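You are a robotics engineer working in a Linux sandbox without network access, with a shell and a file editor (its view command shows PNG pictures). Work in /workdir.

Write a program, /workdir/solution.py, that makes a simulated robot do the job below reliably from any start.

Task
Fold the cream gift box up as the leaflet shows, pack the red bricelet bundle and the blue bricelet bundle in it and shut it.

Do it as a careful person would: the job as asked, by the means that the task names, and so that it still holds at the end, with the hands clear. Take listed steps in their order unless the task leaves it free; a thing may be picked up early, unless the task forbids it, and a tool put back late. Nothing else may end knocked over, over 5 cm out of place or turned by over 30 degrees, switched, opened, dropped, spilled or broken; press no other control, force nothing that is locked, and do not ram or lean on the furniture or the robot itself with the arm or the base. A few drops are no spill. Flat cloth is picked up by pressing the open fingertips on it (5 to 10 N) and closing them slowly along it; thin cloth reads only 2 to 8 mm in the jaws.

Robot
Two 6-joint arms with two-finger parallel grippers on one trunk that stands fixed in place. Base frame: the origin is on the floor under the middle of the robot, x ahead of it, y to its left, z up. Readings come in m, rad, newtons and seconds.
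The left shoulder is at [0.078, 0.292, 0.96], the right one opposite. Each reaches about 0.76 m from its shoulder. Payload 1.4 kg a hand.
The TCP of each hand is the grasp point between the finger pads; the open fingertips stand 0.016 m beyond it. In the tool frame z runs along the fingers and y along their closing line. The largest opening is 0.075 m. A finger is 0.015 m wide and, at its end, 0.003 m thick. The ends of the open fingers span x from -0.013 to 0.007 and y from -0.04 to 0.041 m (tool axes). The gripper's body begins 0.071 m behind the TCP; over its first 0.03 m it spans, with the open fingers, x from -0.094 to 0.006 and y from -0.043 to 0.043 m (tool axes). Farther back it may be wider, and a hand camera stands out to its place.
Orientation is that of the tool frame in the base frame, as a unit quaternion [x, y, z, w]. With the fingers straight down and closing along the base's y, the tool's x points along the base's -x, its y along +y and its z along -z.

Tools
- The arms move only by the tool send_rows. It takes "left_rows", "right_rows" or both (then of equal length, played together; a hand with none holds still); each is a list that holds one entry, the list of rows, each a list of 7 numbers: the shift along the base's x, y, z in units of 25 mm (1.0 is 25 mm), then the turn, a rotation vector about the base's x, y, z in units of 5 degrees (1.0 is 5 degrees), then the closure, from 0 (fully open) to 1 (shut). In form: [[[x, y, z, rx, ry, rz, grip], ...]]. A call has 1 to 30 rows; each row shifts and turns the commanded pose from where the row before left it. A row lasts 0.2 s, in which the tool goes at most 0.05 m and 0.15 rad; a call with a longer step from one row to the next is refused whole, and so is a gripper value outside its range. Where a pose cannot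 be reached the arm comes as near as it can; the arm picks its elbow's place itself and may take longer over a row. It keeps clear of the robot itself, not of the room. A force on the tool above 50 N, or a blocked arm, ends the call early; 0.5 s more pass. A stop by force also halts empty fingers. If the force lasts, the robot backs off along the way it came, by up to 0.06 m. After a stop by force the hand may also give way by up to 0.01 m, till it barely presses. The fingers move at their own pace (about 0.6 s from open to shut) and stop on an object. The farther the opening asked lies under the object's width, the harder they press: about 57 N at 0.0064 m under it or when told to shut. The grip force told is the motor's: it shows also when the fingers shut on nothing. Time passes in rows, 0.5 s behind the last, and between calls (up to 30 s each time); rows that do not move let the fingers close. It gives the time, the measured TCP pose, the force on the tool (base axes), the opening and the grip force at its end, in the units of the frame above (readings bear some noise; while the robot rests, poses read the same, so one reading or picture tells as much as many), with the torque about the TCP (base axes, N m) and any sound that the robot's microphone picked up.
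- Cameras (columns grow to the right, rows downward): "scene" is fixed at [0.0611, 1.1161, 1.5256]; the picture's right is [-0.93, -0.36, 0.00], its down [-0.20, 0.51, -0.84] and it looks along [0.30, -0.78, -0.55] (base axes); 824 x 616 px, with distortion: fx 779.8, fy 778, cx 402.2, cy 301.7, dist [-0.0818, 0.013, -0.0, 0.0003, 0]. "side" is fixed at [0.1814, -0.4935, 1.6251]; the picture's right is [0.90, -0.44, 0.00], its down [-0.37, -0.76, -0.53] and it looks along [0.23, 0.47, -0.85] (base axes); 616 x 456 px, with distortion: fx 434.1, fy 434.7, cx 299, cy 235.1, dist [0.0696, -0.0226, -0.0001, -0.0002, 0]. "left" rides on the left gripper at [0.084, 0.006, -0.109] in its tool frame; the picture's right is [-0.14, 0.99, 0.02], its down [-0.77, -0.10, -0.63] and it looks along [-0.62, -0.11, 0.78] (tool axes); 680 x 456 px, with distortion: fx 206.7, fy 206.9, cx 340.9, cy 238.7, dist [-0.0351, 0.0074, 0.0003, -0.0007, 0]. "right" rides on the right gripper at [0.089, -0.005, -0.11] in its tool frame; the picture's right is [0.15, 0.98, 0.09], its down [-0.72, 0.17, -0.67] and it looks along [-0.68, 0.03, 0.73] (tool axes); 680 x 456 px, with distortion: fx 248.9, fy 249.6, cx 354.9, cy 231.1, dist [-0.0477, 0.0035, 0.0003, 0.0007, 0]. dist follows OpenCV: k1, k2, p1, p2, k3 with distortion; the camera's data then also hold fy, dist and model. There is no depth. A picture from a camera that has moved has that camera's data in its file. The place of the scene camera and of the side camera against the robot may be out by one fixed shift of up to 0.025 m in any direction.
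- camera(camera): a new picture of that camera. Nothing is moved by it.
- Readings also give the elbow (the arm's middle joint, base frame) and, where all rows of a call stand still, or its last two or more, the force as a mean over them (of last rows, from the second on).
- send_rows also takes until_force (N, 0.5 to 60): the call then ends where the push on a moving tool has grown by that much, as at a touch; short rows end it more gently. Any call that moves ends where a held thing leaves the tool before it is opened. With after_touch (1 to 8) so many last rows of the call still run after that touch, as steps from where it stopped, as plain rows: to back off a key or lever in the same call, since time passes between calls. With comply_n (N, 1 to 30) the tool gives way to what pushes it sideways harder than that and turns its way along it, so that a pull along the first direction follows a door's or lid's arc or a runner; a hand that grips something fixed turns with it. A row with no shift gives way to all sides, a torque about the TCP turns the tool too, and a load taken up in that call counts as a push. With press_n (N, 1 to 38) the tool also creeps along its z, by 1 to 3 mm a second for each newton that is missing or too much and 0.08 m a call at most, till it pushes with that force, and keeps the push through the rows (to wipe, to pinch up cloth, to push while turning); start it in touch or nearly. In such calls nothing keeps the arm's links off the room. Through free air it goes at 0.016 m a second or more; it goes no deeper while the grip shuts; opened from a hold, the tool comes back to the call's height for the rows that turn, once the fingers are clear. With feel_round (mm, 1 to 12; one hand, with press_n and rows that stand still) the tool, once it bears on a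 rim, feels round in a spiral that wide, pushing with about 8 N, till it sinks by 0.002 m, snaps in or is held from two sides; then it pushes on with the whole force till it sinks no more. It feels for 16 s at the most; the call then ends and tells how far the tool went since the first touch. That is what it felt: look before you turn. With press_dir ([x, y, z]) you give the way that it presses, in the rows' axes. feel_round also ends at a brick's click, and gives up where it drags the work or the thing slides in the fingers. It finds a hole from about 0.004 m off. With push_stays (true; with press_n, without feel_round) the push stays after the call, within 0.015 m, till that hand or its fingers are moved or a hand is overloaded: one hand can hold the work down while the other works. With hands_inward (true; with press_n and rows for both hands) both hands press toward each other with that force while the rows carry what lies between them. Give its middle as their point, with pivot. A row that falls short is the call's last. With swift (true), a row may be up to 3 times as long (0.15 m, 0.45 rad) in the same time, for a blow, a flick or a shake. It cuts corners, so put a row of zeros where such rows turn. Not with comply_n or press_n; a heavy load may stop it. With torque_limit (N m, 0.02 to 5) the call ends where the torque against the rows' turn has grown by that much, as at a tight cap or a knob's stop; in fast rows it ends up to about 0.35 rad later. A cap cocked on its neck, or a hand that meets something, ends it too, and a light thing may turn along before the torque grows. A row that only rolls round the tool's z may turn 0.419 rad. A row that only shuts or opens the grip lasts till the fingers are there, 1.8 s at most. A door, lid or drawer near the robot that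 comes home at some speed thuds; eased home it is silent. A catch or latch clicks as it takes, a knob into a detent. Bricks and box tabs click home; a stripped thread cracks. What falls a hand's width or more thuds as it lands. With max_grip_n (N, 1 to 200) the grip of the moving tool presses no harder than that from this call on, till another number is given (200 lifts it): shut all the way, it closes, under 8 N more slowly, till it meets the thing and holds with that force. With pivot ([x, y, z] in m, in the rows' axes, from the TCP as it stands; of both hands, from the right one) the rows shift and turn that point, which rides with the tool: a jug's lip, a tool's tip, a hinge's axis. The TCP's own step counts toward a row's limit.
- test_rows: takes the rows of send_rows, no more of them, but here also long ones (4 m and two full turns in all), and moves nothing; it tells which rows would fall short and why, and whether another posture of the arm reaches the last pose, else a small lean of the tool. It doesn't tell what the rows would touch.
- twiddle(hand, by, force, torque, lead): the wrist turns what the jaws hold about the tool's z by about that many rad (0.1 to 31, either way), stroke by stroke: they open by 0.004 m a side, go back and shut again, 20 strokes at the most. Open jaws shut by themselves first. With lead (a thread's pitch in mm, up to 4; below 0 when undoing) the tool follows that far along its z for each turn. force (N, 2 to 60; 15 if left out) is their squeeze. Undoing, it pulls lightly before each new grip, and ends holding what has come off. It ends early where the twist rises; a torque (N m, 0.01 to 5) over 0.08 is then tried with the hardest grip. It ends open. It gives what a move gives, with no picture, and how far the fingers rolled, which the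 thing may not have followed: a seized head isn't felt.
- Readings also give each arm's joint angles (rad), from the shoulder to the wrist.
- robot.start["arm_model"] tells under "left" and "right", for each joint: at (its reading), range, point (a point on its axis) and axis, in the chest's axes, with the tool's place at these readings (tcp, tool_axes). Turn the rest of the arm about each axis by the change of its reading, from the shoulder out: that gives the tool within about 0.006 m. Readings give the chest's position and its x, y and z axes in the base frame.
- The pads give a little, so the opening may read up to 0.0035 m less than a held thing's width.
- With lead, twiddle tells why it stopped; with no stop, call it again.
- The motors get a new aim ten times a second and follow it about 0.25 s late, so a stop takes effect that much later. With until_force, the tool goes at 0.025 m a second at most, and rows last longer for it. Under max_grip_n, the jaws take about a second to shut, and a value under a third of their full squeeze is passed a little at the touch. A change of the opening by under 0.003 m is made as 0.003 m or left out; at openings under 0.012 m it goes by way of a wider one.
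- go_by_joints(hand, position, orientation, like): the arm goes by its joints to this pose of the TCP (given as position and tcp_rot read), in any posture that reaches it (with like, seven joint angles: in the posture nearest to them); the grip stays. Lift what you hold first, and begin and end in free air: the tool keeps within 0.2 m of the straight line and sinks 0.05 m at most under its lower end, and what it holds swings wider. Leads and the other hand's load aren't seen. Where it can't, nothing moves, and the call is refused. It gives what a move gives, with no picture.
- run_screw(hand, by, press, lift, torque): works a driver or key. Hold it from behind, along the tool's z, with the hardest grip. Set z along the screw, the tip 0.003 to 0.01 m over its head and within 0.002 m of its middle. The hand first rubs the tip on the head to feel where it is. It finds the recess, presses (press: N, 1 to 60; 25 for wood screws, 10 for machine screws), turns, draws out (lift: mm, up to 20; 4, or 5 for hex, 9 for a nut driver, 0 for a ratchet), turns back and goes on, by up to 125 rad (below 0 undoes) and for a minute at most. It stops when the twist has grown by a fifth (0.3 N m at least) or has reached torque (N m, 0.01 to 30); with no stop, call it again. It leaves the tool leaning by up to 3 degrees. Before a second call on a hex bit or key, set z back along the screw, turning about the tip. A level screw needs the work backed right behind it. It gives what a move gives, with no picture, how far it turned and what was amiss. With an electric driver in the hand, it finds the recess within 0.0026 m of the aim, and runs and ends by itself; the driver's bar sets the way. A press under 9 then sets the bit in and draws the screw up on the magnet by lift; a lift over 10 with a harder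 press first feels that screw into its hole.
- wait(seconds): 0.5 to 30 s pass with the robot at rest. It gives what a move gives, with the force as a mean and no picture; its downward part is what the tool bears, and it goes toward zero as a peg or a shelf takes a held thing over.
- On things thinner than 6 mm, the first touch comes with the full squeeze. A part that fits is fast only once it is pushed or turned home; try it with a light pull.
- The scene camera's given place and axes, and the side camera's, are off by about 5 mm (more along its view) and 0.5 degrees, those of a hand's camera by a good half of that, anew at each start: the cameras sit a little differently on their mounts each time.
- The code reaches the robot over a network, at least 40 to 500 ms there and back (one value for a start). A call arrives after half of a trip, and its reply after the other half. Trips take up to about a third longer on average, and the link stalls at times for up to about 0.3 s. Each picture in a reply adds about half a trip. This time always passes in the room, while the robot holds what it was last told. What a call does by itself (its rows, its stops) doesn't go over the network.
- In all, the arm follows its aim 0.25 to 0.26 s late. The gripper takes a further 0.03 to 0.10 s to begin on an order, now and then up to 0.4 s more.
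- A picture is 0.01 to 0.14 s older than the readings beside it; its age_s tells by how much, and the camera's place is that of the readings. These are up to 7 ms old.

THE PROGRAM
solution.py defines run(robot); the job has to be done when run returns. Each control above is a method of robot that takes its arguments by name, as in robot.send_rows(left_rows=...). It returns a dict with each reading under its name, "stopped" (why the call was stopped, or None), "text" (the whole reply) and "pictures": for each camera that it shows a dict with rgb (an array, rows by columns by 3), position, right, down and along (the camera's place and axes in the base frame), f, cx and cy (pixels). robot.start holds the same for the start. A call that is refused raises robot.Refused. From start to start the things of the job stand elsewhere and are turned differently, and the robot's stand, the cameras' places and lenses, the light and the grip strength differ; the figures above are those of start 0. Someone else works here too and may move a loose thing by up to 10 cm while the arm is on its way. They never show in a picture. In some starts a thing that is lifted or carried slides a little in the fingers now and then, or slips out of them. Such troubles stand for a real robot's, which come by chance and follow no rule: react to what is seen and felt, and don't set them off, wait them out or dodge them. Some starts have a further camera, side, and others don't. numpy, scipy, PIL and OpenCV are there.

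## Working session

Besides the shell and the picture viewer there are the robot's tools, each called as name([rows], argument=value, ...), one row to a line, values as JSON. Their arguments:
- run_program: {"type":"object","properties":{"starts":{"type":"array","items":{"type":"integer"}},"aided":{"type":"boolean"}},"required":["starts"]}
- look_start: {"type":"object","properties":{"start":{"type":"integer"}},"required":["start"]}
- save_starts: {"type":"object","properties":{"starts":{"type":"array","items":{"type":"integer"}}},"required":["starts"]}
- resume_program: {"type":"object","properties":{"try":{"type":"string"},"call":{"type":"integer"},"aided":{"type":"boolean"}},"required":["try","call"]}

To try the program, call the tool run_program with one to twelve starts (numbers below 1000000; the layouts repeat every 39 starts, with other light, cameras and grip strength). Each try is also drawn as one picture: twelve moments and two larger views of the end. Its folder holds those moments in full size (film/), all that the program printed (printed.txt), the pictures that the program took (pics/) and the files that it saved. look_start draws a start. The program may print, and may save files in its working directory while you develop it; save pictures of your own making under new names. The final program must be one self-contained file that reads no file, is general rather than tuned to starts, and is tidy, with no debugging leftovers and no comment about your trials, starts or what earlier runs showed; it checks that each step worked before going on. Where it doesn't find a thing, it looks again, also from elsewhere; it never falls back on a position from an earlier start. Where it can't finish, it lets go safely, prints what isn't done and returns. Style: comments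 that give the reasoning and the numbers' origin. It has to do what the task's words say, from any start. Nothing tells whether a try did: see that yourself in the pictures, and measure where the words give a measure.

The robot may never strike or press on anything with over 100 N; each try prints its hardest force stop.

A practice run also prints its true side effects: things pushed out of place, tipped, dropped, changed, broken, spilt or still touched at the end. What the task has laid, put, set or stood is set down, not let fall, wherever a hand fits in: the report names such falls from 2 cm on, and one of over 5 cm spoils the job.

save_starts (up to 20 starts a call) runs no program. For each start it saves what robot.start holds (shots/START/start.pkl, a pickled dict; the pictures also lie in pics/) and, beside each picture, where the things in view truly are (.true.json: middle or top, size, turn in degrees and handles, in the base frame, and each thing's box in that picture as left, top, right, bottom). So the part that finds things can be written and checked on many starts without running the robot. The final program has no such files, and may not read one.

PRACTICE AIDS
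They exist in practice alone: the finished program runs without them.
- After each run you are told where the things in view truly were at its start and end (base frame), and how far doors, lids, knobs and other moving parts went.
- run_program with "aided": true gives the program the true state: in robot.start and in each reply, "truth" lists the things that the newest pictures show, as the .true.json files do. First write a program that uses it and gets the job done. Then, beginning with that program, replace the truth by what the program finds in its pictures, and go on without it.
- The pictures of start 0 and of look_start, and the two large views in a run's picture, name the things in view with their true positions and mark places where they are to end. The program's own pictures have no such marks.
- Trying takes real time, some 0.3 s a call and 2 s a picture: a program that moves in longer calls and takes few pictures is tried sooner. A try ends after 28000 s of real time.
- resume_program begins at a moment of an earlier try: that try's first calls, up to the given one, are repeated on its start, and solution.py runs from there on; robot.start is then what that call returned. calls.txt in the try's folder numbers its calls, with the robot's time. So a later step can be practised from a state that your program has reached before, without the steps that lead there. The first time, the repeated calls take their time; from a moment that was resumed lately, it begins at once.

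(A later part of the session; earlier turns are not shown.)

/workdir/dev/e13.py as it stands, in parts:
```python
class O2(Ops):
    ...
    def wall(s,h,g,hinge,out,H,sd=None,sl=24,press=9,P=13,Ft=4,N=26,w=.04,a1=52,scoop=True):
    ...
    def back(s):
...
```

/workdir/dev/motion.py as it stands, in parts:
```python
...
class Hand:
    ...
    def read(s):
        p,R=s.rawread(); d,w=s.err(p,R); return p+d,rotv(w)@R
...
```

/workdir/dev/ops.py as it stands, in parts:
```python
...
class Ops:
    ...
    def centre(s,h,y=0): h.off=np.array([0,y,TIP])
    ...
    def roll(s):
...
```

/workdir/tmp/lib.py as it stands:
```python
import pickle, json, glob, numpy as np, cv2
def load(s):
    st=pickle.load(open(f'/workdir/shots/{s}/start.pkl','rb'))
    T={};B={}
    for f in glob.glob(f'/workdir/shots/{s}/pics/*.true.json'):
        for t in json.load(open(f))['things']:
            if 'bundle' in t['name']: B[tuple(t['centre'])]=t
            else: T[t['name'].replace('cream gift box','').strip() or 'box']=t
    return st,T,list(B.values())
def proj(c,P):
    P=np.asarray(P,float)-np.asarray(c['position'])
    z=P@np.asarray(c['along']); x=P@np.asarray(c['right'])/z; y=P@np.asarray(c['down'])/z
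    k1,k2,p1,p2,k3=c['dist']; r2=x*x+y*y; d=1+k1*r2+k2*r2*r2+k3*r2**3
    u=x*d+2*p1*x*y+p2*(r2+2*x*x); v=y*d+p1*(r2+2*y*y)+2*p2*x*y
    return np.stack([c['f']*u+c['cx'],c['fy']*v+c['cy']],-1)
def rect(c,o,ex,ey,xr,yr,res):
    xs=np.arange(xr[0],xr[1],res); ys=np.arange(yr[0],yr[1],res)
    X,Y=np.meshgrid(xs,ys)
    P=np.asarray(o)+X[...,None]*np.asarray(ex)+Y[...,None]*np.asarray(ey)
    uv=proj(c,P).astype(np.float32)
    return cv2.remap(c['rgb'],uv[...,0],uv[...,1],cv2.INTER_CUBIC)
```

```bash
mkdir -p /workdir/src && cd /workdir && df -h . | tail -1 && du -sh runs && cat > src/a_head.py <<'E'
"""Fold the cream gift box, pack the two bricelet bundles in it and shut it."""
from itertools import product
from typing import NamedTuple

import cv2
import numpy as np
from scipy.optimize import least_squares
from scipy.spatial.transform import Rotation

AHEAD, LEFT, UP = np.eye(3)
NONE = np.zeros(3)


class Setback(Exception):
    """A step did not go as meant; it may be tried again after a new look."""


# --------------------------------------------------------------------------------------
# Geometry. Lengths are in metres, forces in newtons, angles in degrees unless noted.
# --------------------------------------------------------------------------------------

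def sin(degrees):
    return np.sin(np.radians(degrees))


def cos(degrees):
    return np.cos(np.radians(degrees))


def norm(vectors):
    return np.linalg.norm(vectors, axis=-1)


def unit(vectors):
    return vectors / np.maximum(norm(vectors), 1e-12)[..., None]


def dot(a, b):
    return np.sum(a * b, axis=-1)


def level(vector):
    return vector * (1 - UP)


def heading(vector):
    return np.degrees(np.arctan2(vector[1], vector[0]))


def wrapped(degrees, period=360):
    return (degrees + period / 2) % period - period / 2


def from_rotvec(radians):
    return Rotation.from_rotvec(radians).as_matrix()


def to_rotvec(matrix):
    return Rotation.from_matrix(matrix).as_rotvec()


def yawed(degrees):
    return from_rotvec(np.multiply.outer(np.radians(degrees), UP))


def tipped(lean):
    """The turn that leans the vertical along `lean`, by that vector's length in degrees."""
    return from_rotvec(np.radians(np.cross(UP, lean)))


def stance(camera, lean=NONE):
    """Tool axes with the fingers down, the camera on the side `camera`, the wrist leaning."""
    x = unit(level(camera))
    return tipped(lean) @ np.column_stack([x, np.cross(x, UP), -UP])


def span(first, last, step):
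    """Even steps from first to last, both included, of at most `step`."""
    return np.linspace(first, last, int(np.ceil(abs(last - first) / step)) + 1)


E
cat > src/b_arm.py <<'E'
# --------------------------------------------------------------------------------------
# The arms
# --------------------------------------------------------------------------------------

# Sizes, joint ranges (rad) and the crook of the forearm (rad) are those of the arm model.
SHOULDER = np.array([0.06, 0.3, 0.96])
SHOULDER_LINK, UPPER_ARM, FOREARM, WRIST_LINK = 0.02, 0.264, 0.2522, 0.074
CROOK = 0.24
WRIST_TO_TCP = np.array([0.044, 0.0, 0.166])
FINGERTIP = 0.016
WIDE = 0.075
# 0.02 rad inside the stops; the elbow stays 0.18 rad short of straight, where it is singular.
JOINT_MIN = np.array([-2.56, -1.515, CROOK + 0.18, -1.515, 0.055, -2.04])
JOINT_MAX = np.array([3.0, 2.04, 3.03, 1.515, 3.085, 2.04])
# Each joint is a spring (N m/rad) that trails its aim by its friction (rad), and its
# weight holds it a little to one side (rad). So a push is had by aiming beyond the place.
JOINT_SPRING = np.array([80.0, 80.0, 80.0, 10.0, 10.0, 10.0])
JOINT_FRICTION = np.array([0.005, 0.014, 0.012, 0.007, 0.007, 0.006])
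JOINT_SAG = np.array([-0.001, 0.0, -0.007, 0.006, 0.0, -0.003])


class Arm:
    """Kinematics of one arm; `side` is +1 for the left one and -1 for the right one."""

    def __init__(self, side):
        self.shoulder = SHOULDER * [1, side, 1]
        self.sense = np.array([-side, 1, 1, 1, -side, -side])

    def joints(self, tcp, axes):
        """Joint angles (rad), elbow up, for one pose or a stack of poses."""
        x, z = axes[..., 0], axes[..., 2]
        wrist = tcp - axes @ WRIST_TO_TCP - self.shoulder
        out = unit(level(wrist))
        pitch = np.arctan2(dot(z, out), z[..., 2]) % (2 * np.pi)
        far = norm(level(wrist)) - SHOULDER_LINK - WRIST_LINK * np.sin(pitch)
        high = wrist[..., 2] - WRIST_LINK * np.cos(pitch)
        cosine = (far**2 + high**2 - UPPER_ARM**2 - FOREARM**2) / (2 * UPPER_ARM * FOREARM)
        bend = np.arccos(np.clip(cosine, -1, 1))
        lift = np.arctan2(far, high) - np.arctan2(
            FOREARM * np.sin(bend), UPPER_ARM + FOREARM * np.cos(bend))
        unrolled = out * np.cos(pitch)[..., None] - UP * np.sin(pitch)[..., None]
        sense = self.sense[0]
        return np.stack([
            sense * np.arctan2(wrist[..., 1], wrist[..., 0]),
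            lift,
            bend + CROOK,
            pitch - lift - bend - CROOK,
            np.pi / 2 - sense * np.arcsin(dot(z, np.cross(UP, out))),
            sense * np.arctan2(dot(np.cross(unrolled, x), z), dot(unrolled, x))], axis=-1)

    def chain(self, joints):
        """A point on each joint's axis, and the axis."""
        out = from_rotvec(UP * joints[0] * self.sense[0]) @ AHEAD
        across = np.cross(UP, out)
        pitch = joints[1:4].sum()
        upper, fore, wrist, unrolled = (
            out * np.sin(angle) + UP * np.cos(angle)
            for angle in (joints[1], joints[1] + joints[2] - CROOK, pitch, pitch + np.pi / 2))
        along = wrist * np.sin(joints[4]) + across * np.cos(joints[4]) * self.sense[4]
        points = np.cumsum([self.shoulder, SHOULDER_LINK * out, UPPER_ARM * upper,
                            FOREARM * fore, WRIST_LINK * wrist, NONE], axis=0)
        return points, np.array([UP, across, across, across, unrolled, along]) * self.sense[:, None]

    def pose(self, joints):
        points, axes = self.chain(joints)
        z = axes[5] * self.sense[5]
        x = from_rotvec(axes[5] * joints[5]) @ axes[4] * self.sense[4]
        tool = np.column_stack([x, np.cross(z, x), z])
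        return points[5] + tool @ WRIST_TO_TCP, tool

    def jacobian(self, joints, point):
        points, axes = self.chain(joints)
        return np.vstack([np.cross(axes, point - points).T, axes.T])


class To(NamedTuple):
    """A waypoint of a hand. What is left out stays as it is; To(rows=n) is a pause."""
    tip: np.ndarray = None      # place of the leading fingertip
    axes: np.ndarray = None     # tool axes
    jaws: float = None          # opening
    push: np.ndarray = None     # force that the tip is to exert
    twist: float = None         # torque about the vertical, N m
    rows: int = 0               # rows of 0.2 s to take; 0 leaves it to the speed


class Hand:
    """One hand, steered by the true place of a fingertip and the force it is to exert."""

    def __init__(self, rig, name, side):
        self.rig, self.name, self.arm = rig, name, Arm(side)
        self.outward = LEFT * side
        self.flaws = np.zeros(12)   # errors of the joints' zeros, of the arm's place and turn
        self.mount = np.zeros(6)    # shift and turn of the camera on its bracket
        self.finger = 0             # the leading tip: -1 or +1 along the tool's y, 0 between
        self.jaws = self.opening
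        self.take_stock()

    def take_stock(self):
        """Take the pose that is read as the one that is aimed at, as the robot does at a stop."""
        self.sent = self.reading()
        self.tcp, self.axes = self.corrected(*self.sent)
        self.push, self.twist = NONE, 0.0
        self.joints, self.trailing = self.arm.joints(*self.sent), np.zeros(6)

    def reading(self):
        reply = self.rig.reply
        return (np.array(reply[self.name + "_position"], float),
                Rotation.from_quat(reply[self.name + "_tcp_rot"]).as_matrix())

    def error(self, tcp, axes):
        error = self.arm.jacobian(self.arm.joints(tcp, axes), tcp) @ self.flaws[:6] + self.flaws[6:]
        return error[:3], from_rotvec(error[3:])

    def corrected(self, tcp, axes):
        shift, turn = self.error(tcp, axes)
        return tcp + shift, turn @ axes

    def uncorrected(self, tcp, axes):
        guess = tcp, axes
        for _ in range(2):
            shift, turn = self.error(*guess)
            guess = tcp - shift, turn.T @ axes
        return guess

    def lead(self, jaws):
        """The leading fingertip in the tool frame."""
        return np.array([0.0, self.finger * jaws / 2, FINGERTIP])

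    @property
    def tip(self):
        """Where the leading fingertip has got to."""
        tcp, axes = self.corrected(*self.reading())
        return tcp + axes @ self.lead(self.jaws)

    @property
    def aim(self):
        """Where the leading fingertip was last sent."""
        return self.tcp + self.axes @ self.lead(self.jaws)

    @property
    def opening(self):
        return self.rig.reply[self.name + "_gripper_width"]

    def command(self, tip, axes, jaws, push, twist):
        """The pose to ask of the robot so that the tip comes to this place with this push."""
        lead = self.lead(jaws)
        self.tcp, self.axes, self.jaws = tip - axes @ lead, axes, jaws
        self.push, self.twist = push, twist
        tcp, axes = self.uncorrected(self.tcp, axes)
        tip = tcp + axes @ lead
        # High up or far out, wrist or elbow near their stops: lean toward the shoulder instead.
        for _ in range(40):
            joints = self.arm.joints(tip - axes @ lead, axes)
            excess = max(joints[3] - JOINT_MAX[3] + 0.025, JOINT_MIN[2] + 0.08 - joints[2])
            if excess < 0.002:
                break
            axes = from_rotvec(-self.arm.chain(joints)[1][1] * min(0.4 * excess, 0.03)) @ axes
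        # Friction changes sides within 0.012 rad of a joint's turning back.
        self.trailing = np.clip(self.trailing + (joints - self.joints) / 0.006, -1, 1)
        self.joints = joints
        torques = self.arm.jacobian(joints, tip).T @ np.r_[push, UP * twist]
        aims = joints + JOINT_FRICTION * self.trailing + JOINT_SAG + torques / JOINT_SPRING
        return self.arm.pose(np.clip(aims, JOINT_MIN, JOINT_MAX))

    def steps(self, way, speed):
        """Shift, turn (rad) and closure for each row along these waypoints."""
        steps = []
        for point in way:
            start = To(self.aim, self.axes, self.jaws, self.push, self.twist)
            goal = To(*(old if new is None else new for old, new in zip(start, point)))
            shift, turn = goal.tip - start.tip, to_rotvec(goal.axes @ start.axes.T)
            # A push grows by 2 N a row at most, so that the soft arm does not overshoot.
            rows = point.rows or int(np.ceil(max(
                1, norm(shift) / (0.2 * speed), norm(turn) / min(0.12, 2 * speed),
                norm(goal.push - start.push) / 2)))
            for part in np.arange(1, rows + 1) / rows:
                blend = [old + (new - old) * part for old, new in zip(start[2:5], goal[2:5])]
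                tcp, axes = self.command(
                    start.tip + shift * part, from_rotvec(turn * part) @ start.axes, *blend)
                steps.append(np.r_[tcp - self.sent[0], to_rotvec(axes @ self.sent[1].T),
                                   np.clip(1 - self.jaws / WIDE, 0, 1)])
                self.sent = tcp, axes
        return steps

    def move(self, *way, **options):
        self.rig.move({self: way}, **options)

    def over(self, tip, axes, jaws, height, finger=NONE):
        """Waypoints up to `height`, across, and down to a pose.

        From here on the fingertip on the side `finger` leads, or else the point between them.
        """
        self.finger = np.sign(axes[:, 1] @ finger)
        here = level(self.aim) + UP * max(height, self.aim[2])
        there = level(tip) + UP * max(height, tip[2])
        way = [To(here, push=NONE, twist=0.0)]
        # The shorter way round may lead through the wrist's stop: go by the middle of its range.
        if abs(self.arm.joints(there, axes)[5] - self.joints[5]) > 2.4:
            middle = (here + there) / 2
            way.append(To(middle, stance(self.arm.shoulder - middle)))
        return way + [To(there, axes, jaws), To(tip)]

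    def balls(self):
        """Centres and radii of balls that cover the arm, to tell what it hides in a picture."""
        tcp, axes = self.corrected(*self.reading())
        links = self.arm.chain(self.arm.joints(tcp, axes))[0]
        half = self.opening / 2
        rods = [([0, s * (half + 0.002), 0.012], [-0.012, s * (half + 0.013), -0.05], 0.007, 0.02)
                for s in (-1, 1)]                                               # fingers
        rods += [([-0.03, -0.05, -0.08], [-0.03, 0.05, -0.08], 0.036, 0.036),   # their slide
                 ([-0.044, 0, -0.09], [-0.044, 0, -0.2], 0.05, 0.05),           # motor and wrist
                 ([0, 0, -0.15], [0.09, 0, -0.12], 0.025, 0.035)]               # camera
        rods = [(tcp + axes @ a, tcp + axes @ b, *radii) for a, b, *radii in rods]
        rods += [(a, b, 0.06, 0.06) for a, b in zip(links[1:4], links[2:5])]
        return np.vstack([np.linspace(np.r_[a, ra], np.r_[b, rb], 8) for a, b, ra, rb in rods])


class Rig:
    """Both hands and the link to the robot."""

    def __init__(self, robot):
        self.robot, self.reply = robot, robot.start
        self.hands = [Hand(self, "left", 1), Hand(self, "right", -1)]
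        self.fixed_cameras = [name for name in ("scene", "side") if name in self.reply["pictures"]]
        self.clicks = 0

    def move(self, ways, speed=0.1, **options):
        """Lead one hand or both, together, along their waypoints."""
        steps = {hand: hand.steps(way, speed) for hand, way in ways.items()}
        rows = {hand: [] for hand in ways}
        for index in range(max(map(len, steps.values()))):
            now = {hand: own[index] if index < len(own) else np.r_[np.zeros(6), own[-1][6]]
                   for hand, own in steps.items()}
            # A row may be 0.05 m and 0.15 rad long, in units of 25 mm and 5 degrees.
            parts = 1 + int(max(max(norm(s[:3]) / 0.048, norm(s[3:6]) / 0.145) for s in now.values()))
            for hand, step in now.items():
                row = np.r_[step[:3] / 0.025 / parts, np.degrees(step[3:6]) / 5 / parts, step[6]]
                rows[hand] += [row.tolist()] * parts
        for first in range(0, max(map(len, rows.values())), 30):
            batch = {hand.name + "_rows": [own[first:first + 30]] for hand, own in rows.items()}
            self.reply = self.robot.send_rows(**batch, **options)
            text = self.reply["text"]
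            self.clicks += text.count("click")
            if self.reply["stopped"] or "short" in text:
                for hand in ways:
                    hand.take_stock()
                raise Setback(f"a move ended early ({self.reply['stopped'] or 'out of room'})")


E
grep -h "short\|STOP" runs/*/printed.txt | cut -c1-260 | sort | uniq | head -12; python3 - <<'E'
import pickle
L=pickle.load(open('/workdir/runs/047_start9/log.pkl','rb'))
for e in L:
    if e[0]=='read' and 'click' in e[1]['text']: print(e[1]['text'][:1500]); print(e[1].keys()); break
E
ls runs/065_start9 runs/065_start9/pics; cat runs/065_start9/pics/*.json | head -c 900
```

```text
/dev/vda        252G  2.2G   79G   3% /
563M	runs
   !! ["left hw 11 (row 11: the arm would meet the robot's body; short by 0.005 m and 0.017 rad)"]
   !! ["right hand out of reach, approached as far as the arm can: row 1 (row 1: the arm would meet the robot's body; short by 0.005 m and 0.035 rad)"]
   !! ["right hand out of reach, approached as far as the arm can: row 1 (row 1: the arm would meet the robot's body; short by 0.006 m and 0.017 rad)"]
   !! ["right hand out of reach, approached as far as the arm can: row 1 (row 1: the arm would meet the robot's body; short by 0.007 m and 0.017 rad)"]
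   !! ["right hand out of reach, approached as far as the arm can: row 2 (row 2: the arm would meet the robot's body; short by 0.006 m and 0.017 rad)"]
   !! ["right hand out of reach, approached as far as the arm can: row 5 (row 5: the arm would meet the robot's body; short by 0.003 m and 0.0 rad)"]
   !! ["right hand out of reach, approached as far as the arm can: row 7 (row 7: the arm would meet the robot's body; short by 0.003 m and 0.0 rad)"]
   !! ['left hand out of reach, approached as far as the arm can: row 10 (row 10: joint 4 at its end (1 is at the shoulder); short by 0.009 m and 0.105 rad)']
   !! ['left hand out of reach, approached as far as the arm can: row 13 (row 13: joint 4 at its end (1 is at the shoulder); short by 0.008 m and 0.017 rad)']
   !! ['left hw 10 (row 10: the arm would meet the other arm; short by 0.005 m and 0.017 rad)']
   !! ['left hw 14 (row 14: the arm would meet the other arm; short by 0.005 m and 0.105 rad)']
   !! ['left hw 8 (row 8: the arm would meet the other arm; short by 0.005 m and 0.0 rad)']
time: 261.2
left_position: [0.3841, -0.0048, 0.7438]
left_tcp_rot: [0.629, 0.73, -0.196, 0.183]
left_wrist_force: [-2.6, 3.6, 25.0]
left_wrist_torque: [-0.39, -0.29, -0.06]
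left_gripper_width: 0.0
left_finger_force: 42.3
left_joint angles: [0.665, 0.77, 0.0, 1.789, 0.209, 1.166, -0.679]
left_elbow: [0.2201, 0.174, 1.1501]
right_position: [0.3837, -0.1445, 0.8052]
right_tcp_rot: [-0.055, 0.996, 0.005, 0.074]
right_wrist_force: [-1.8, -1.0, 16.5]
right_wrist_torque: [0.03, 0.08, 0.06]
right_gripper_width: 0.002
right_finger_force: 0.1
right_joint angles: [0.431, 0.536, 0.0, 1.852, 0.613, 1.616, 0.318]
right_elbow: [0.2011, -0.235, 1.187]
right joints allow a turn about the tool's z of: [1.745, -2.443]
chest position: [-0.0005, 0.0, 0.9599]
chest axes: [[1.0, 0.0, 0.0005], [0.0, 1.0, -0.0002], [-0.0005, 0.0002, 1.0]]
heard: click, click
dict_keys(['stopped', 'text', 'time', 'left_position', 'left_tcp_rot', 'left_wrist_force', 'left_wrist_torque', 'left_gripper_width', 'left_finger_force', 'left_joint angles', 'left_elbow', 'right_position', 'right_tcp_rot', 'right_wrist_force', 'right_wrist_torque', 'right_gripper_width', 'right_finger_force', 'right_joint angles', 'right_elbow', "right joints allow a turn about the tool's z of", 'chest position', 'chest axes', 'heard', 'truth'])
runs/065_start9:
a_scene.png
calls.txt
film
film.png
log.pkl
pics
printed.txt
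solution.py

runs/065_start9/pics:
254_scene.json
254_scene.png
{"position": [0.6238, -0.5423, 1.6617], "right": [0.9055, 0.4243, 0.0], "down": [0.353, -0.7534, -0.5548], "along": [-0.2354, 0.5024, -0.832], "f": 485.7, "cx": 418.1, "cy": 309.3, "fy": 486.1, "dist": [-0.0975, 0.0476, -0.0015, 0.0009, 0], "model": "radial", "age_s": 0.108}
```

```bash
cd /workdir && python3 - <<'E'
import re
p='src/a_head.py'; s=open(p).read()
s=s.replace("from scipy.optimize import least_squares\n","")
s+='''def fit(residuals, guess, spread, noise, start=None, rounds=3):
    """Robust least squares, held to `guess` within `spread`; gives values and covariance."""
    values = np.array(guess if start is None else start, float)
    spread = np.asarray(spread, float)
    for _ in range(rounds):
        misses = residuals(values)
        slopes = np.array([(residuals(values + nudge) - misses) / nudge.sum()
                           for nudge in np.diag(spread * 1e-3)])
        weighted = slopes / (noise**2 + misses**2 / 4)
        covariance = np.linalg.inv(weighted @ slopes.T + np.diag(spread**-2))
        values = values - covariance @ (weighted @ misses + (values - guess) / spread**2)
    return values, covariance


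'''
open(p,'w').write(s)
p='src/b_arm.py'; s=open(p).read()
s=s.replace('''            text = self.reply["text"]
            self.clicks += text.count("click")
            if self.reply["stopped"] or "short" in text:''','''            self.clicks += str(self.reply.get("heard")).count("click")
            if self.reply["stopped"] or "short by" in self.reply["text"]:''')
open(p,'w').write(s)
E
cat > src/c_box.py <<'E'
# --------------------------------------------------------------------------------------
# The box
# --------------------------------------------------------------------------------------

NEAR, FAR = -1, 1
CARD = 0.003    # thickness of the card
RIM = 0.0068    # the strip between the front wall and the inner wall


class Panel(NamedTuple):
    parent: object
    hinge: np.ndarray      # a point on its crease, in the flat blank
    out: np.ndarray        # from the crease into the panel
    corners: np.ndarray


class Pattern:
    """The die cut of the blank for a width, depth and height.

    Box frame: the origin is under the middle of the floor, y points to the lid, x along the
    front wall. The allowances, in mm, are read off rectified pictures of the flat blank.
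    """

    def __init__(self, width, depth, height):
        self.size = np.array([width, depth, height])
        w, d, h = self.size * [500, 500, 1000]
        ear = d - 3.2
        front_ear, back_ear = -ear - 0.72 * w, ear + h + 6
        rim, inner = -d - h, -d - h - RIM * 1000
        end = inner - h + 2
        lid, flap, wing = d + h, 3 * d + h - 10, w - 4.4
        wing_edge = wing + h - 8.5
        wall_cut = [(w + h, -ear), (w + h, ear)]
        front_ear_cut = [(w + 4, front_ear), (w + h - 13, front_ear),
                         (w + h - 2, front_ear + 20), (w + h - 2, -ear)]
        back_ear_cut = [(w + h - 2, ear), (w + h - 2, back_ear - 20),
                        (w + h - 13, back_ear), (w + 4, back_ear)]
        inner_cut = [(w - 4.5, end), (w - 2, inner)]
        wing_cut = [(wing, lid), ((wing + wing_edge) / 2, lid + 17), (wing_edge, lid + h),
                    (wing_edge, flap - 21), (wing, flap - 7)]
        flap_cut = [(wing - 3, flap), (wing - 16, flap + h - 9)]
        tab_cut = [(0.34 * w, end), (0.35 * w, end - 3), (0.75 * w, end - 3), (0.76 * w, end)]

        def metres(points):
            return np.c_[np.array(points) / 1000, np.full(len(points), CARD / 2)]

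        def whole(half):
            return metres(half + [(-x, y) for x, y in half[::-1]])

        def across(parent, y, half):
            return Panel(parent, metres([(0, y)])[0], LEFT * np.sign(y), whole(half))

        self.outline = whole(tab_cut + inner_cut + [(w - 2, rim), (w + 4, rim)] + front_ear_cut
                             + wall_cut + back_ear_cut + wing_cut + [(wing, flap)] + flap_cut)
        self.panels = {
            "floor": Panel(None, NONE, LEFT, whole([(w, -d), (w, d)])),
            "front": across("floor", -d, [(w - 2, rim), (w - 2, -d)]),
            "rim": across("front", rim, [(w - 2, inner), (w - 2, rim)]),
            "inner": across("rim", inner, inner_cut),
            "back": across("floor", d, [(w - 2, d), (w - 2, lid)]),
            "lid": across("back", lid, [(wing, lid), (wing, flap)]),
            "flap": across("lid", flap, flap_cut)}
        for side in (NEAR, FAR):
            flip = np.array([side, 1, 1])
            for name, parent, hinge, out, corners in (
                    ("wall", "floor", (w, 0), AHEAD, [(w, -ear)] + wall_cut + [(w, ear)]),
                    ("front ear", ("wall", side), (w, -ear), -LEFT, [(w + 4, -ear)] + front_ear_cut),
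                    ("back ear", ("wall", side), (w, ear), LEFT, back_ear_cut + [(w + 4, ear)]),
                    ("wing", "lid", (wing, lid), AHEAD, wing_cut)):
                self.panels[name, side] = Panel(
                    parent, metres([hinge])[0] * flip, out * flip, (metres(corners) * flip)[::side])


def edge_stations(corners, step=0.006):
    """Weights that give evenly spread points on a polygon's longer sides, and their directions."""
    points, directions = [], []
    ends = np.eye(len(corners))
    for first, second in zip(ends, np.roll(ends, -1, axis=0)):
        length = norm((second - first) @ corners)
        count = int(length / step) - 1
        for part in np.arange(1, count + 1) / (count + 1) if count > 0 else ():
            points.append(first + (second - first) * part)
            directions.append((second - first) / length)
    return np.array(points), np.array(directions)


E
cat > src/d_see.py <<'E'
# --------------------------------------------------------------------------------------
# Pictures
# --------------------------------------------------------------------------------------

CELL = 0.004
# The part of the room that the arms reach, as a map with rows along x and columns along y.
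MAP = np.stack(np.meshgrid(np.arange(0.04, 0.9, CELL), np.arange(-0.8, 0.8, CELL), [0.0],
                           indexing="ij"), axis=-1)[:, :, 0]


def map_cells(points):
    """Rows and columns of the map for these points."""
    cells = np.rint((points[..., :2] - MAP[0, 0, :2]) / CELL).astype(int)
    return tuple(np.moveaxis(np.clip(cells, 0, np.array(MAP.shape[:2]) - 1), -1, 0))


def sample(image, pixels):
    """The image's values at these pixel positions; 0 outside it."""
    grid = pixels.reshape(len(pixels), -1, 2).astype(np.float32)
    values = cv2.remap(image, grid, None, cv2.INTER_LINEAR)
    return values.reshape(pixels.shape[:-1] + image.shape[2:])


class View:
    """A picture, freed of distortion, with the place of its camera."""

    def __init__(self, rig, name):
        self.name = name
        reply = rig.robot.camera(camera=name)
        rig.reply = {**rig.reply, **reply}
        picture = reply["pictures"][name]
        self.focus = np.array([picture["f"], picture.get("fy", picture["f"])])
        self.middle = np.array([picture["cx"], picture["cy"]])
        lens = np.vstack([np.c_[np.diag(self.focus), self.middle], UP])
        distortion = np.array(picture.get("dist", np.zeros(5)), float)
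        rgb = np.ascontiguousarray(picture["rgb"], np.uint8)
        self.rgb = cv2.undistort(rgb, lens, distortion)
        # On a log scale a step between two things is the same in any light.
        self.log = np.log(self.rgb + np.float32(12))
        self.origin = np.array(picture["position"], float)
        self.axes = Rotation.from_matrix(
            np.column_stack([picture[key] for key in ("right", "down", "along")])).as_matrix()
        self.hand = next((hand for hand in rig.hands if hand.name == name), None)
        if self.hand:
            tcp, axes = self.reading = self.hand.reading()
            self.on_tool = (self.origin - tcp) @ axes, axes.T @ self.axes
            self.place()
        self.clear = self.clear_of(np.vstack([hand.balls() for hand in rig.hands]))
        self.clear *= cv2.undistort(np.ones_like(self.clear), lens, distortion)

    def place(self):
        """Put a hand's camera where it truly was, by what is known of the arm's errors."""
        tcp, axes = self.hand.corrected(*self.reading)
        self.origin = tcp + axes @ (self.on_tool[0] + self.hand.mount[:3])
        self.axes = axes @ from_rotvec(self.hand.mount[3:]) @ self.on_tool[1]

    def clear_of(self, balls):
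        """1 for each pixel that looks past all the balls, else 0."""
        rows, columns = self.rgb.shape[:2]
        pixels = np.stack(np.meshgrid(np.arange(1.5, columns, 4), np.arange(1.5, rows, 4)), -1)
        offsets, radii = balls[:, :3] - self.origin, balls[:, 3]
        outside = norm(offsets) > radii + 0.025  # not the camera's own housing
        grazing = np.sqrt(norm(offsets[outside])**2 - radii[outside]**2)
        clear = np.all(self.rays(pixels) @ offsets[outside].T < grazing, axis=-1)
        return cv2.resize(clear.astype(np.float32), (columns, rows))

    def rays(self, pixels):
        slopes = (pixels - self.middle) / self.focus
        return unit(slopes @ self.axes[:, :2].T + self.axes[:, 2])

    def project(self, points):
        local = (points - self.origin) @ self.axes
        return local[..., :2] / np.maximum(local[..., 2:], 1e-3) * self.focus + self.middle

    def shows(self, pixels):
        return sample(self.clear, pixels) > 0.99

    def from_above(self, height):
        """The picture laid on the map at this height, and the cells that it shows."""
        pixels = self.project(MAP + UP * height)
        return sample(self.log, pixels), self.shows(pixels)

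    def crossings(self, points, directions):
        """Pixels of points on edges, and the unit steps in the picture across these edges."""
        pixels = self.project(points)
        along = unit(self.project(points + directions * 0.001) - pixels)
        return pixels, along[..., ::-1] * [-1, 1]


def slopes_of(image, shown, blur):
    """Steps per cell along x and y in a map, of the shown cells only."""
    inner = cv2.erode(shown.astype(np.uint8), np.ones((3, 3)))
    return [cv2.GaussianBlur(slope * inner, (0, 0), blur) for slope in np.gradient(image)]


def blank_scores(view, pattern, height, yaws):
    """For each yaw and map cell: how much of the outline has a step from light to dark on it."""
    image, shown = view.from_above(height)
    along_x, along_y = slopes_of(image[..., 1], shown, 2.0)
    # Every clear step counts alike, whatever its strength. By Gauss's theorem the sum of the
    # steps round the outline is the sum of their divergence inside it.
    strength = np.hypot(along_x, along_y) + 0.04
    sinks = -np.gradient(along_x / strength, axis=0) - np.gradient(along_y / strength, axis=1)
    reach = int(norm(pattern.outline).max() / CELL) + 2
    girth = norm(pattern.outline - np.roll(pattern.outline, 1, axis=0)).sum() / CELL
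    scores = []
    for yaw in yaws:
        shape = np.zeros((2 * reach + 1,) * 2, np.float32)
        corners = (pattern.outline @ yawed(yaw).T)[:, 1::-1] / CELL + reach
        cv2.fillPoly(shape, [np.rint(corners).astype(np.int32)], 1 / girth)
        scores.append(cv2.filter2D(sinks, -1, shape, borderType=cv2.BORDER_CONSTANT))
    return np.array(scores)


def search_blank(views, pattern, height, yaws, slack=0.0, around=None):
    """Place and yaw at which the flat blank best fits these views, and their mean score.

    The views may disagree by `slack`; with `around`, only 6 cm round that place is searched.
    """
    total = 0
    blot = np.ones((2 * int(slack / CELL) + 1,) * 2, np.uint8)
    for view in views:
        scores = blank_scores(view, pattern, height, yaws)
        total = total + 0.1 * scores + 0.9 * np.array([cv2.dilate(score, blot) for score in scores])
    if around is not None:
        total = total * (norm(MAP - level(around)) < 0.06)
    index, *cell = np.unravel_index(total.argmax(), total.shape)
    return MAP[tuple(cell)] + UP * height, yaws[index], total.max() / len(views)


def nearest_steps(view, points, directions, reach):
    """Along the outline: the strongest step from light to dark within `reach` pixels."""
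    pixels, across = view.crossings(points, directions)
    offsets = np.arange(-reach - 2, reach + 2.1, 0.5)
    lines = pixels[:, None] + offsets[:, None] * across[:, None]
    green = sample(view.rgb[..., 1].astype(np.float32), lines)
    shown = view.shows(lines)
    drops = (green[:, :-4] - green[:, 4:]) * (shown[:, :-4] & shown[:, 4:])
    offsets = offsets[2:-2]
    best = 1 + (drops * np.exp(-0.5 * (offsets / reach)**2))[:, 1:-1].argmax(axis=1)
    before, peak, after = (drops[np.arange(len(best)), best + shift] for shift in (-1, 0, 1))
    vertex = np.clip((before - after) / np.minimum(before - 2 * peak + after, -1e-6), -2, 2)
    found = (peak > 0.08 * green[np.arange(len(best)), best]) & (before > 0) & (after > 0)
    return found, pixels + (offsets[best] + vertex / 4)[:, None] * across, across


class Sighting:
    """How the flat blank lies before one camera, from its outline in that one picture."""

    SPREAD = [0.03] * 3 + [0.06] * 3  # m and rad: how far off an arm's readings may be

    def __init__(self, view, centre, yaw):
        self.view, self.origin, self.axes = view, view.origin, view.axes
        self.centre, self.turn = centre, yawed(yaw)
        self.nudge = np.zeros(6)

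    def posed(self, points, nudge):
        return points @ (from_rotvec(nudge[3:]) @ self.turn).T + self.centre + nudge[:3]

    def misses(self, points, nudge):
        pixels = self.view.project(self.posed(points[self.found], nudge))
        return dot(pixels - self.steps[self.found], self.across[self.found])

    def settle(self, points, directions, reaches):
        for reach in reaches:
            posed = self.posed(points, self.nudge)
            self.found, self.steps, self.across = nearest_steps(
                self.view, posed, self.posed(points + directions, self.nudge) - posed, reach)
            self.nudge, self.covariance = fit(lambda nudge: self.misses(points, nudge), np.zeros(6),
                                              self.SPREAD, reach / 5, start=self.nudge)
        hits = np.sum(np.abs(self.misses(points, self.nudge)) < 1.5)
        shown = self.view.shows(self.view.project(self.posed(points, self.nudge))).sum()
        self.quality = hits / max(shown, 0.5 * len(points))

    def own_size(self, stations, size):
        """Depth and height that suit this picture best; the width sets the scale."""
        def misses(values):
            return self.misses(stations @ Pattern(size[0], *values[6:]).outline, values[:6])
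        start = np.r_[self.nudge, size[1:]]
        return np.r_[size[0], fit(misses, start, self.SPREAD + [0.01, 0.005], 1.0)[0][6:]]

    def in_camera(self):
        return ((self.centre + self.nudge[:3] - self.origin) @ self.axes,
                self.axes.T @ from_rotvec(self.nudge[3:]) @ self.turn)


def sight_blank(views, pattern, centre, yaw):
    """Sightings of the blank in the views that show it well, and the proportions they agree on."""
    sightings = [Sighting(view, *search_blank([view], pattern, centre[2], yaw + span(-8, 8, 4),
                                              around=centre)[:2]) for view in views]
    stations, directions = edge_stations(pattern.outline)
    for reaches in ((20, 14, 8), (12, 8, 5), (8, 5, 3), (3,)):
        for sighting in sightings:
            sighting.settle(stations @ pattern.outline, directions @ pattern.outline, reaches)
        if len(reaches) > 1:
            best = sorted(sightings, key=lambda s: s.quality)[len(sightings) // 2:]
            pattern = Pattern(*np.median([s.own_size(stations, pattern.size) for s in best], axis=0))
    return [sighting for sighting in sightings if sighting.quality > 0.65], pattern


def calibrate(hands, sightings, centre, yaw):
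    """Fit the arms' errors so that all sightings put the blank at one place on a level table.

    Gives that place, the yaw, the blank's true scale and how far the sightings still scatter.
    """
    # The task's figures: arms off by degrees and millimetres, cameras by 3 mm and 0.3 degrees.
    spread = [0.04] * 6 + [0.015] * 3 + [0.01] * 3 + [0.003] * 3 + [0.005] * 3
    spread = np.r_[0.05, 0.05, 0.05, 10, 0.1, spread, spread]
    # What this model of an arm cannot explain: 1.5 mm and 0.3 degrees.
    floor = np.diag([0.0015] * 3 + [0.005] * 3)**2
    weights = [np.linalg.cholesky(np.linalg.inv(s.covariance + floor)).T for s in sightings]

    def disagreements(values):
        for hand, own in zip(hands, values[5:].reshape(2, -1)):
            hand.flaws, hand.mount = own[:12], own[12:]
        rows = []
        for sighting in sightings:
            view = sighting.view
            view.place()
            place, turn = sighting.in_camera()
            rows.append(np.r_[view.origin + view.axes @ place * values[4] - values[:3],
                              to_rotvec(view.axes @ turn @ yawed(-values[3]))])
        return np.array(rows)

    values, _ = fit(lambda values: np.einsum("nij,nj->ni", weights, disagreements(values)).ravel(),
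                    np.r_[centre, yaw, 1, np.zeros(36)], spread, 1.0, rounds=12)
    return values[:3], values[3], values[4], np.median(norm(disagreements(values)[:, :3]))


E
cat > tmp/off.py <<'E'
"""offline helpers"""
import sys,glob,time,pickle,json; sys.path.insert(0,'/workdir/tmp')
from lib import load
for f in sorted(glob.glob('/workdir/src/[a-y]_*.py')): exec(compile(open(f).read(),f,'exec'))
np.set_printoptions(precision=1,suppress=True,linewidth=200)
def truthpose(T):
    b=T['box']; c=np.array(b['centre'][:2]); v=np.array(T['lid']['centre'][:2])-c
    H=np.linalg.norm(np.array(T['lid']['pivot'][:2])-c)-b['size'][1]/2
    return np.array([*c,b['foot_top_z'][0]]),np.degrees(np.arctan2(v[1],v[0]))-90,np.array([b['size'][0],b['size'][1],H])
class Still:
    def __init__(s,st): s.start=st
    def camera(s,camera): return s.start
E
cat > tmp/t1.py <<'E'
from off import *
for s in range(39):
    st,T,B=load(s); o,yaw,size=truthpose(T); rig=Rig(Still(st)); t=time.time()
    V=[View(rig,n) for n in st['pictures']]; P=Pattern(.165,.175,.05)
    c,y,sc=search_blank(V,P,.74,np.arange(0,360,5),.016); t1=time.time()
    S,P2=sight_blank(V,P,c,y)
    print(s,((c-o)*1000).round(),round(wrapped(y-yaw)),round(sc,2),[(x.view.name[:2],round(float(x.quality),2)) for x in S],len(V),(P2.size*size[0]/P2.size[0]-size)[1:]*1000,round(t1-t,1),round(time.time()-t1,1))
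E
cd tmp && python3 t1.py
```

```text
0 [ 18. -24.  -2.] -2 0.4 [('sc', 1.0), ('ri', 0.9), ('le', 0.98), ('si', 1.0)] 4 [ 2.4 -0.2] 1.6 0.3
1 [-11. -17.   4.] -2 0.52 [('sc', 0.99), ('ri', 0.95), ('le', 0.99), ('si', 1.0)] 4 [2.2 0.3] 1.4 0.2
2 [-9. 29.  8.] 1 0.33 [('sc', 0.98), ('ri', 0.98), ('le', 0.89), ('si', 0.8)] 4 [-1.  -0.2] 1.4 0.2
3 [ 3.  9. -3.] -1 0.41 [('sc', 0.96), ('ri', 0.87), ('le', 0.92), ('si', 0.97)] 4 [1.  1.8] 1.4 0.2
4 [ -6. -13.   8.] 1 0.51 [('sc', 0.99), ('ri', 0.99), ('le', 0.98), ('si', 1.0)] 4 [ 2.3 -0.2] 1.4 0.2
5 [ 6. 12. -5.] -1 0.42 [('sc', 1.0), ('ri', 0.77), ('le', 0.94), ('si', 1.0)] 4 [0.2 0.7] 1.5 0.3
6 [ 4. -3. -2.] 0 0.48 [('sc', 0.99), ('ri', 0.89), ('le', 0.96), ('si', 0.99)] 4 [1.9 0.3] 1.5 0.2
7 [ 8.  0. -4.] 3 0.35 [('sc', 0.88), ('ri', 0.98), ('le', 0.95), ('si', 0.7)] 4 [-0.7  0.5] 1.4 0.2
8 [-4. -5. -9.] -1 0.46 [('sc', 0.96), ('ri', 0.98), ('le', 0.99), ('si', 1.0)] 4 [-0.2  1.1] 1.4 0.2
9 [ 3. -8.  4.] -1 0.39 [('sc', 1.0), ('ri', 0.99), ('le', 0.97), ('si', 0.99)] 4 [-0.5  1.8] 1.5 0.2
10 [-8.  5. -5.] 3 0.42 [('sc', 0.96), ('ri', 0.97), ('le', 0.93), ('si', 0.92)] 4 [4.4 1.7] 1.4 0.2
11 [ 3. 14. -3.] 1 0.31 [('sc', 0.98), ('ri', 0.88), ('le', 0.97), ('si', 0.99)] 4 [-3.7  0.3] 1.3 0.2
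12 [-4. 13. -9.] 1 0.4 [('sc', 0.99), ('ri', 1.0), ('le', 0.98), ('si', 1.0)] 4 [0.4 0.1] 1.2 0.2
13 [ 5. -3. -4.] 1 0.27 [('sc', 1.0), ('ri', 0.81), ('le', 1.0)] 4 [0.4 0.7] 1.2 0.2
14 [14. 28.  3.] 1 0.37 [('sc', 1.0), ('ri', 1.0), ('le', 0.95), ('si', 0.91)] 4 [-2.5 -0.7] 1.4 0.2
15 [ 14. -26.  -8.] 0 0.33 [('sc', 0.85), ('ri', 0.99), ('le', 0.97), ('si', 1.0)] 4 [-4.4 -0.7] 1.4 0.2
16 [-3. -7. -7.] -1 0.51 [('sc', 0.97), ('ri', 0.99), ('le', 1.0), ('si', 1.0)] 4 [1.4 0.5] 1.4 0.2
17 [ -2. -13.  -2.] -1 0.36 [('sc', 0.92), ('ri', 0.95), ('le', 0.8), ('si', 0.79)] 4 [2.1 1.6] 1.4 0.2
18 [-4.  0. -2.] 1 0.42 [('sc', 0.97), ('ri', 0.97), ('le', 0.98), ('si', 1.0)] 4 [-1.4  0.9] 1.4 0.2
19 [-3. -5.  2.] -1 0.54 [('sc', 0.99), ('ri', 0.98), ('le', 0.99), ('si', 1.0)] 4 [-2.8 -0.5] 1.4 0.2Traceback (most recent call last):
  File "/workdir/tmp/t1.py", line 3, in <module>
    st,T,B=load(s); o,yaw,size=truthpose(T); rig=Rig(Still(st)); t=time.time()
                               ~~~~~~~~~^^^
  File "/workdir/tmp/off.py", line 7, in truthpose
    b=T['box']; c=np.array(b['centre'][:2]); v=np.array(T['lid']['centre'][:2])-c
                                                        ~^^^^^^^
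KeyError: 'lid'
```

```bash
cd /workdir && python3 - <<'E'
p='tmp/off.py'; s=open(p).read()
a=s.index('def truthpose'); b=s.index('class Still')
s=s[:a]+'''def truthpose(T):
    b=T['box']; c=np.array(b['centre'][:2]); k=next(k for k in('lid flap','lid','back wall','front wall') if k in T); v=(np.array(T[k]['centre'][:2])-c)*(-1 if k=='front wall' else 1)
    H=np.mean([2*np.linalg.norm(np.subtract(T[q]['centre'],T[q]['pivot'])) for q in('left side','right side','front wall','back wall') if q in T])
    return np.array([*c,b['foot_top_z'][0]]),np.degrees(np.arctan2(v[1],v[0]))-90,np.array([b['size'][0],b['size'][1],H])
'''+s[b:]
open(p,'w').write(s)
E
cd tmp && sed -i 's/range(39)/range(20,39)/; s/\[(x.view.name\[:2\],round(float(x.quality),2)) for x in S\]/len(S)/' t1.py && python3 t1.py
```

```text
20 [-16.  18.   5.] 2 0.28 4 4 [ 0.8 -0. ] 1.5 0.2
21 [ 19. 149.  10.] -177 0.27 0 4 [ 4.7 -1.6] 1.3 0.2
22 [12.  9.  7.] 1 0.29 4 4 [-0.2 -0.5] 1.3 0.2
23 [ -5. -12.   2.] 1 0.34 4 4 [-0.3  0.3] 1.3 0.2
24 [ 5. 13.  3.] -1 0.35 4 4 [-8.6  0.3] 1.4 0.2
25 [  9. -13.  -7.] -1 0.49 4 4 [0.8 0.9] 1.4 0.2
26 [ 6. -9.  6.] 2 0.46 4 4 [ 0.  -0.4] 1.4 0.2
27 [-1.  5. -9.] 1 0.54 4 4 [-1.5 -0.3] 1.4 0.2
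28 [-7.  8.  4.] 0 0.47 4 4 [ 0.1 -0.3] 1.4 0.2
29 [ 8.  6. -1.] 0 0.35 4 4 [-0.8 -0.1] 1.4 0.2
30 [15. 13. -6.] -1 0.29 4 4 [ 3.8 -0.6] 1.4 0.2
31 [-8. -5.  9.] 1 0.52 4 4 [0.9 0.5] 1.4 0.2
32 [-7. -9.  0.] -2 0.38 4 4 [0.2 0.6] 1.4 0.2
33 [1. 6. 5.] -1 0.39 4 4 [1.1 0.5] 1.4 0.2
34 [ -5. -10.   7.] 0 0.29 4 4 [1.2 2.2] 1.4 0.3
35 [ 9. 10.  4.] -1 0.37 1 4 [12.4 -1. ] 1.4 0.2
36 [-2. -9.  3.] -1 0.42 4 4 [4.5 1.3] 1.4 0.2
37 [ -5. -19.   7.] -2 0.41 4 4 [-1.3 -0.4] 1.4 0.2
38 [  2. -15.  -4.] 1 0.39 4 4 [ 0.3 -0.5] 1.4 0.2
```

```bash
cd /workdir && python3 - <<'E'
p='src/d_see.py'; s=open(p).read()
s=s.replace('''def calibrate(hands''','''def find_blank(views):
    """Rough place, yaw and pattern of the flat blank, or None if fewer than three views agree."""
    # An ordinary table's height and a box for 0.12 m biscuits only start the fits off.
    height, size = 0.74, np.array([0.165, 0.175, 0.05])
    rough = search_blank(views, Pattern(*size), height, np.arange(0, 360, 5), slack=0.016)[1]
    best, found = 0, None
    # The blank looks much the same from either end, so both ways round are fitted closely.
    for wider, deeper, turn in product((0.95, 1.05), (0.95, 1.05), (0, 180)):
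        pattern = Pattern(*size * [wider, deeper, 1])
        centre, yaw = search_blank(views, pattern, height, rough + turn + span(-5, 5, 5), slack=0.016)
        sightings, pattern = sight_blank(views, pattern, centre, yaw)
        quality = sum(sighting.quality for sighting in sightings)
        if len(sightings) >= 3 and quality > best:
            best, found = quality, (pattern, centre, yaw)
    return found


def calibrate(hands''')
s=s.replace("yaws[index], total.max() / len(views)","yaws[index]").replace("around=centre)[:2])","around=centre))").replace("best fits these views, and their mean score.","best fits these views.")
open(p,'w').write(s)
E
cat > tmp/t1.py <<'E'
from off import *
for s in (21,35,24,13):
    st,T,B=load(s); o,yaw,size=truthpose(T); rig=Rig(Still(st)); t=time.time()
    V=[View(rig,n) for n in st['pictures']]
    P2,c,y=find_blank(V)
    print(s,size*1000,((c-o)*1000).round(),round(wrapped(y-yaw)),(P2.size*size[0]/P2.size[0]-size)[1:]*1000,round(time.time()-t,1))
ims=[cv2.resize((v.rgb*(.5+.5*v.clear[...,None])+(1-v.clear[...,None])*[0,60,0]).astype(np.uint8),(600,420)) for v in V]
cv2.imwrite('m.png',np.hstack(ims)[...,::-1])
E
cd tmp && python3 t1.py
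```

```text
21 [148.  163.   45.2] [-13.   1.  10.] -2 [-1.6  0.6] 4.0
35 [153. 184.  49.] [5. 6. 4.] -1 [-0.2  1.2] 4.0
24 [148.  184.   45.3] [ 1. 17.  3.] -1 [-2.8  0.4] 3.7
13 [168. 166.  nan] [-3. 13. -4.] 1 [-0. nan] 3.7
numpy/_core/fromnumeric.py:3860: RuntimeWarning: Mean of empty slice.
  return _methods._mean(a, axis=axis, dtype=dtype,
numpy/_core/_methods.py:144: RuntimeWarning: invalid value encountered in scalar divide
  ret = ret.dtype.type(ret / rcount)
```

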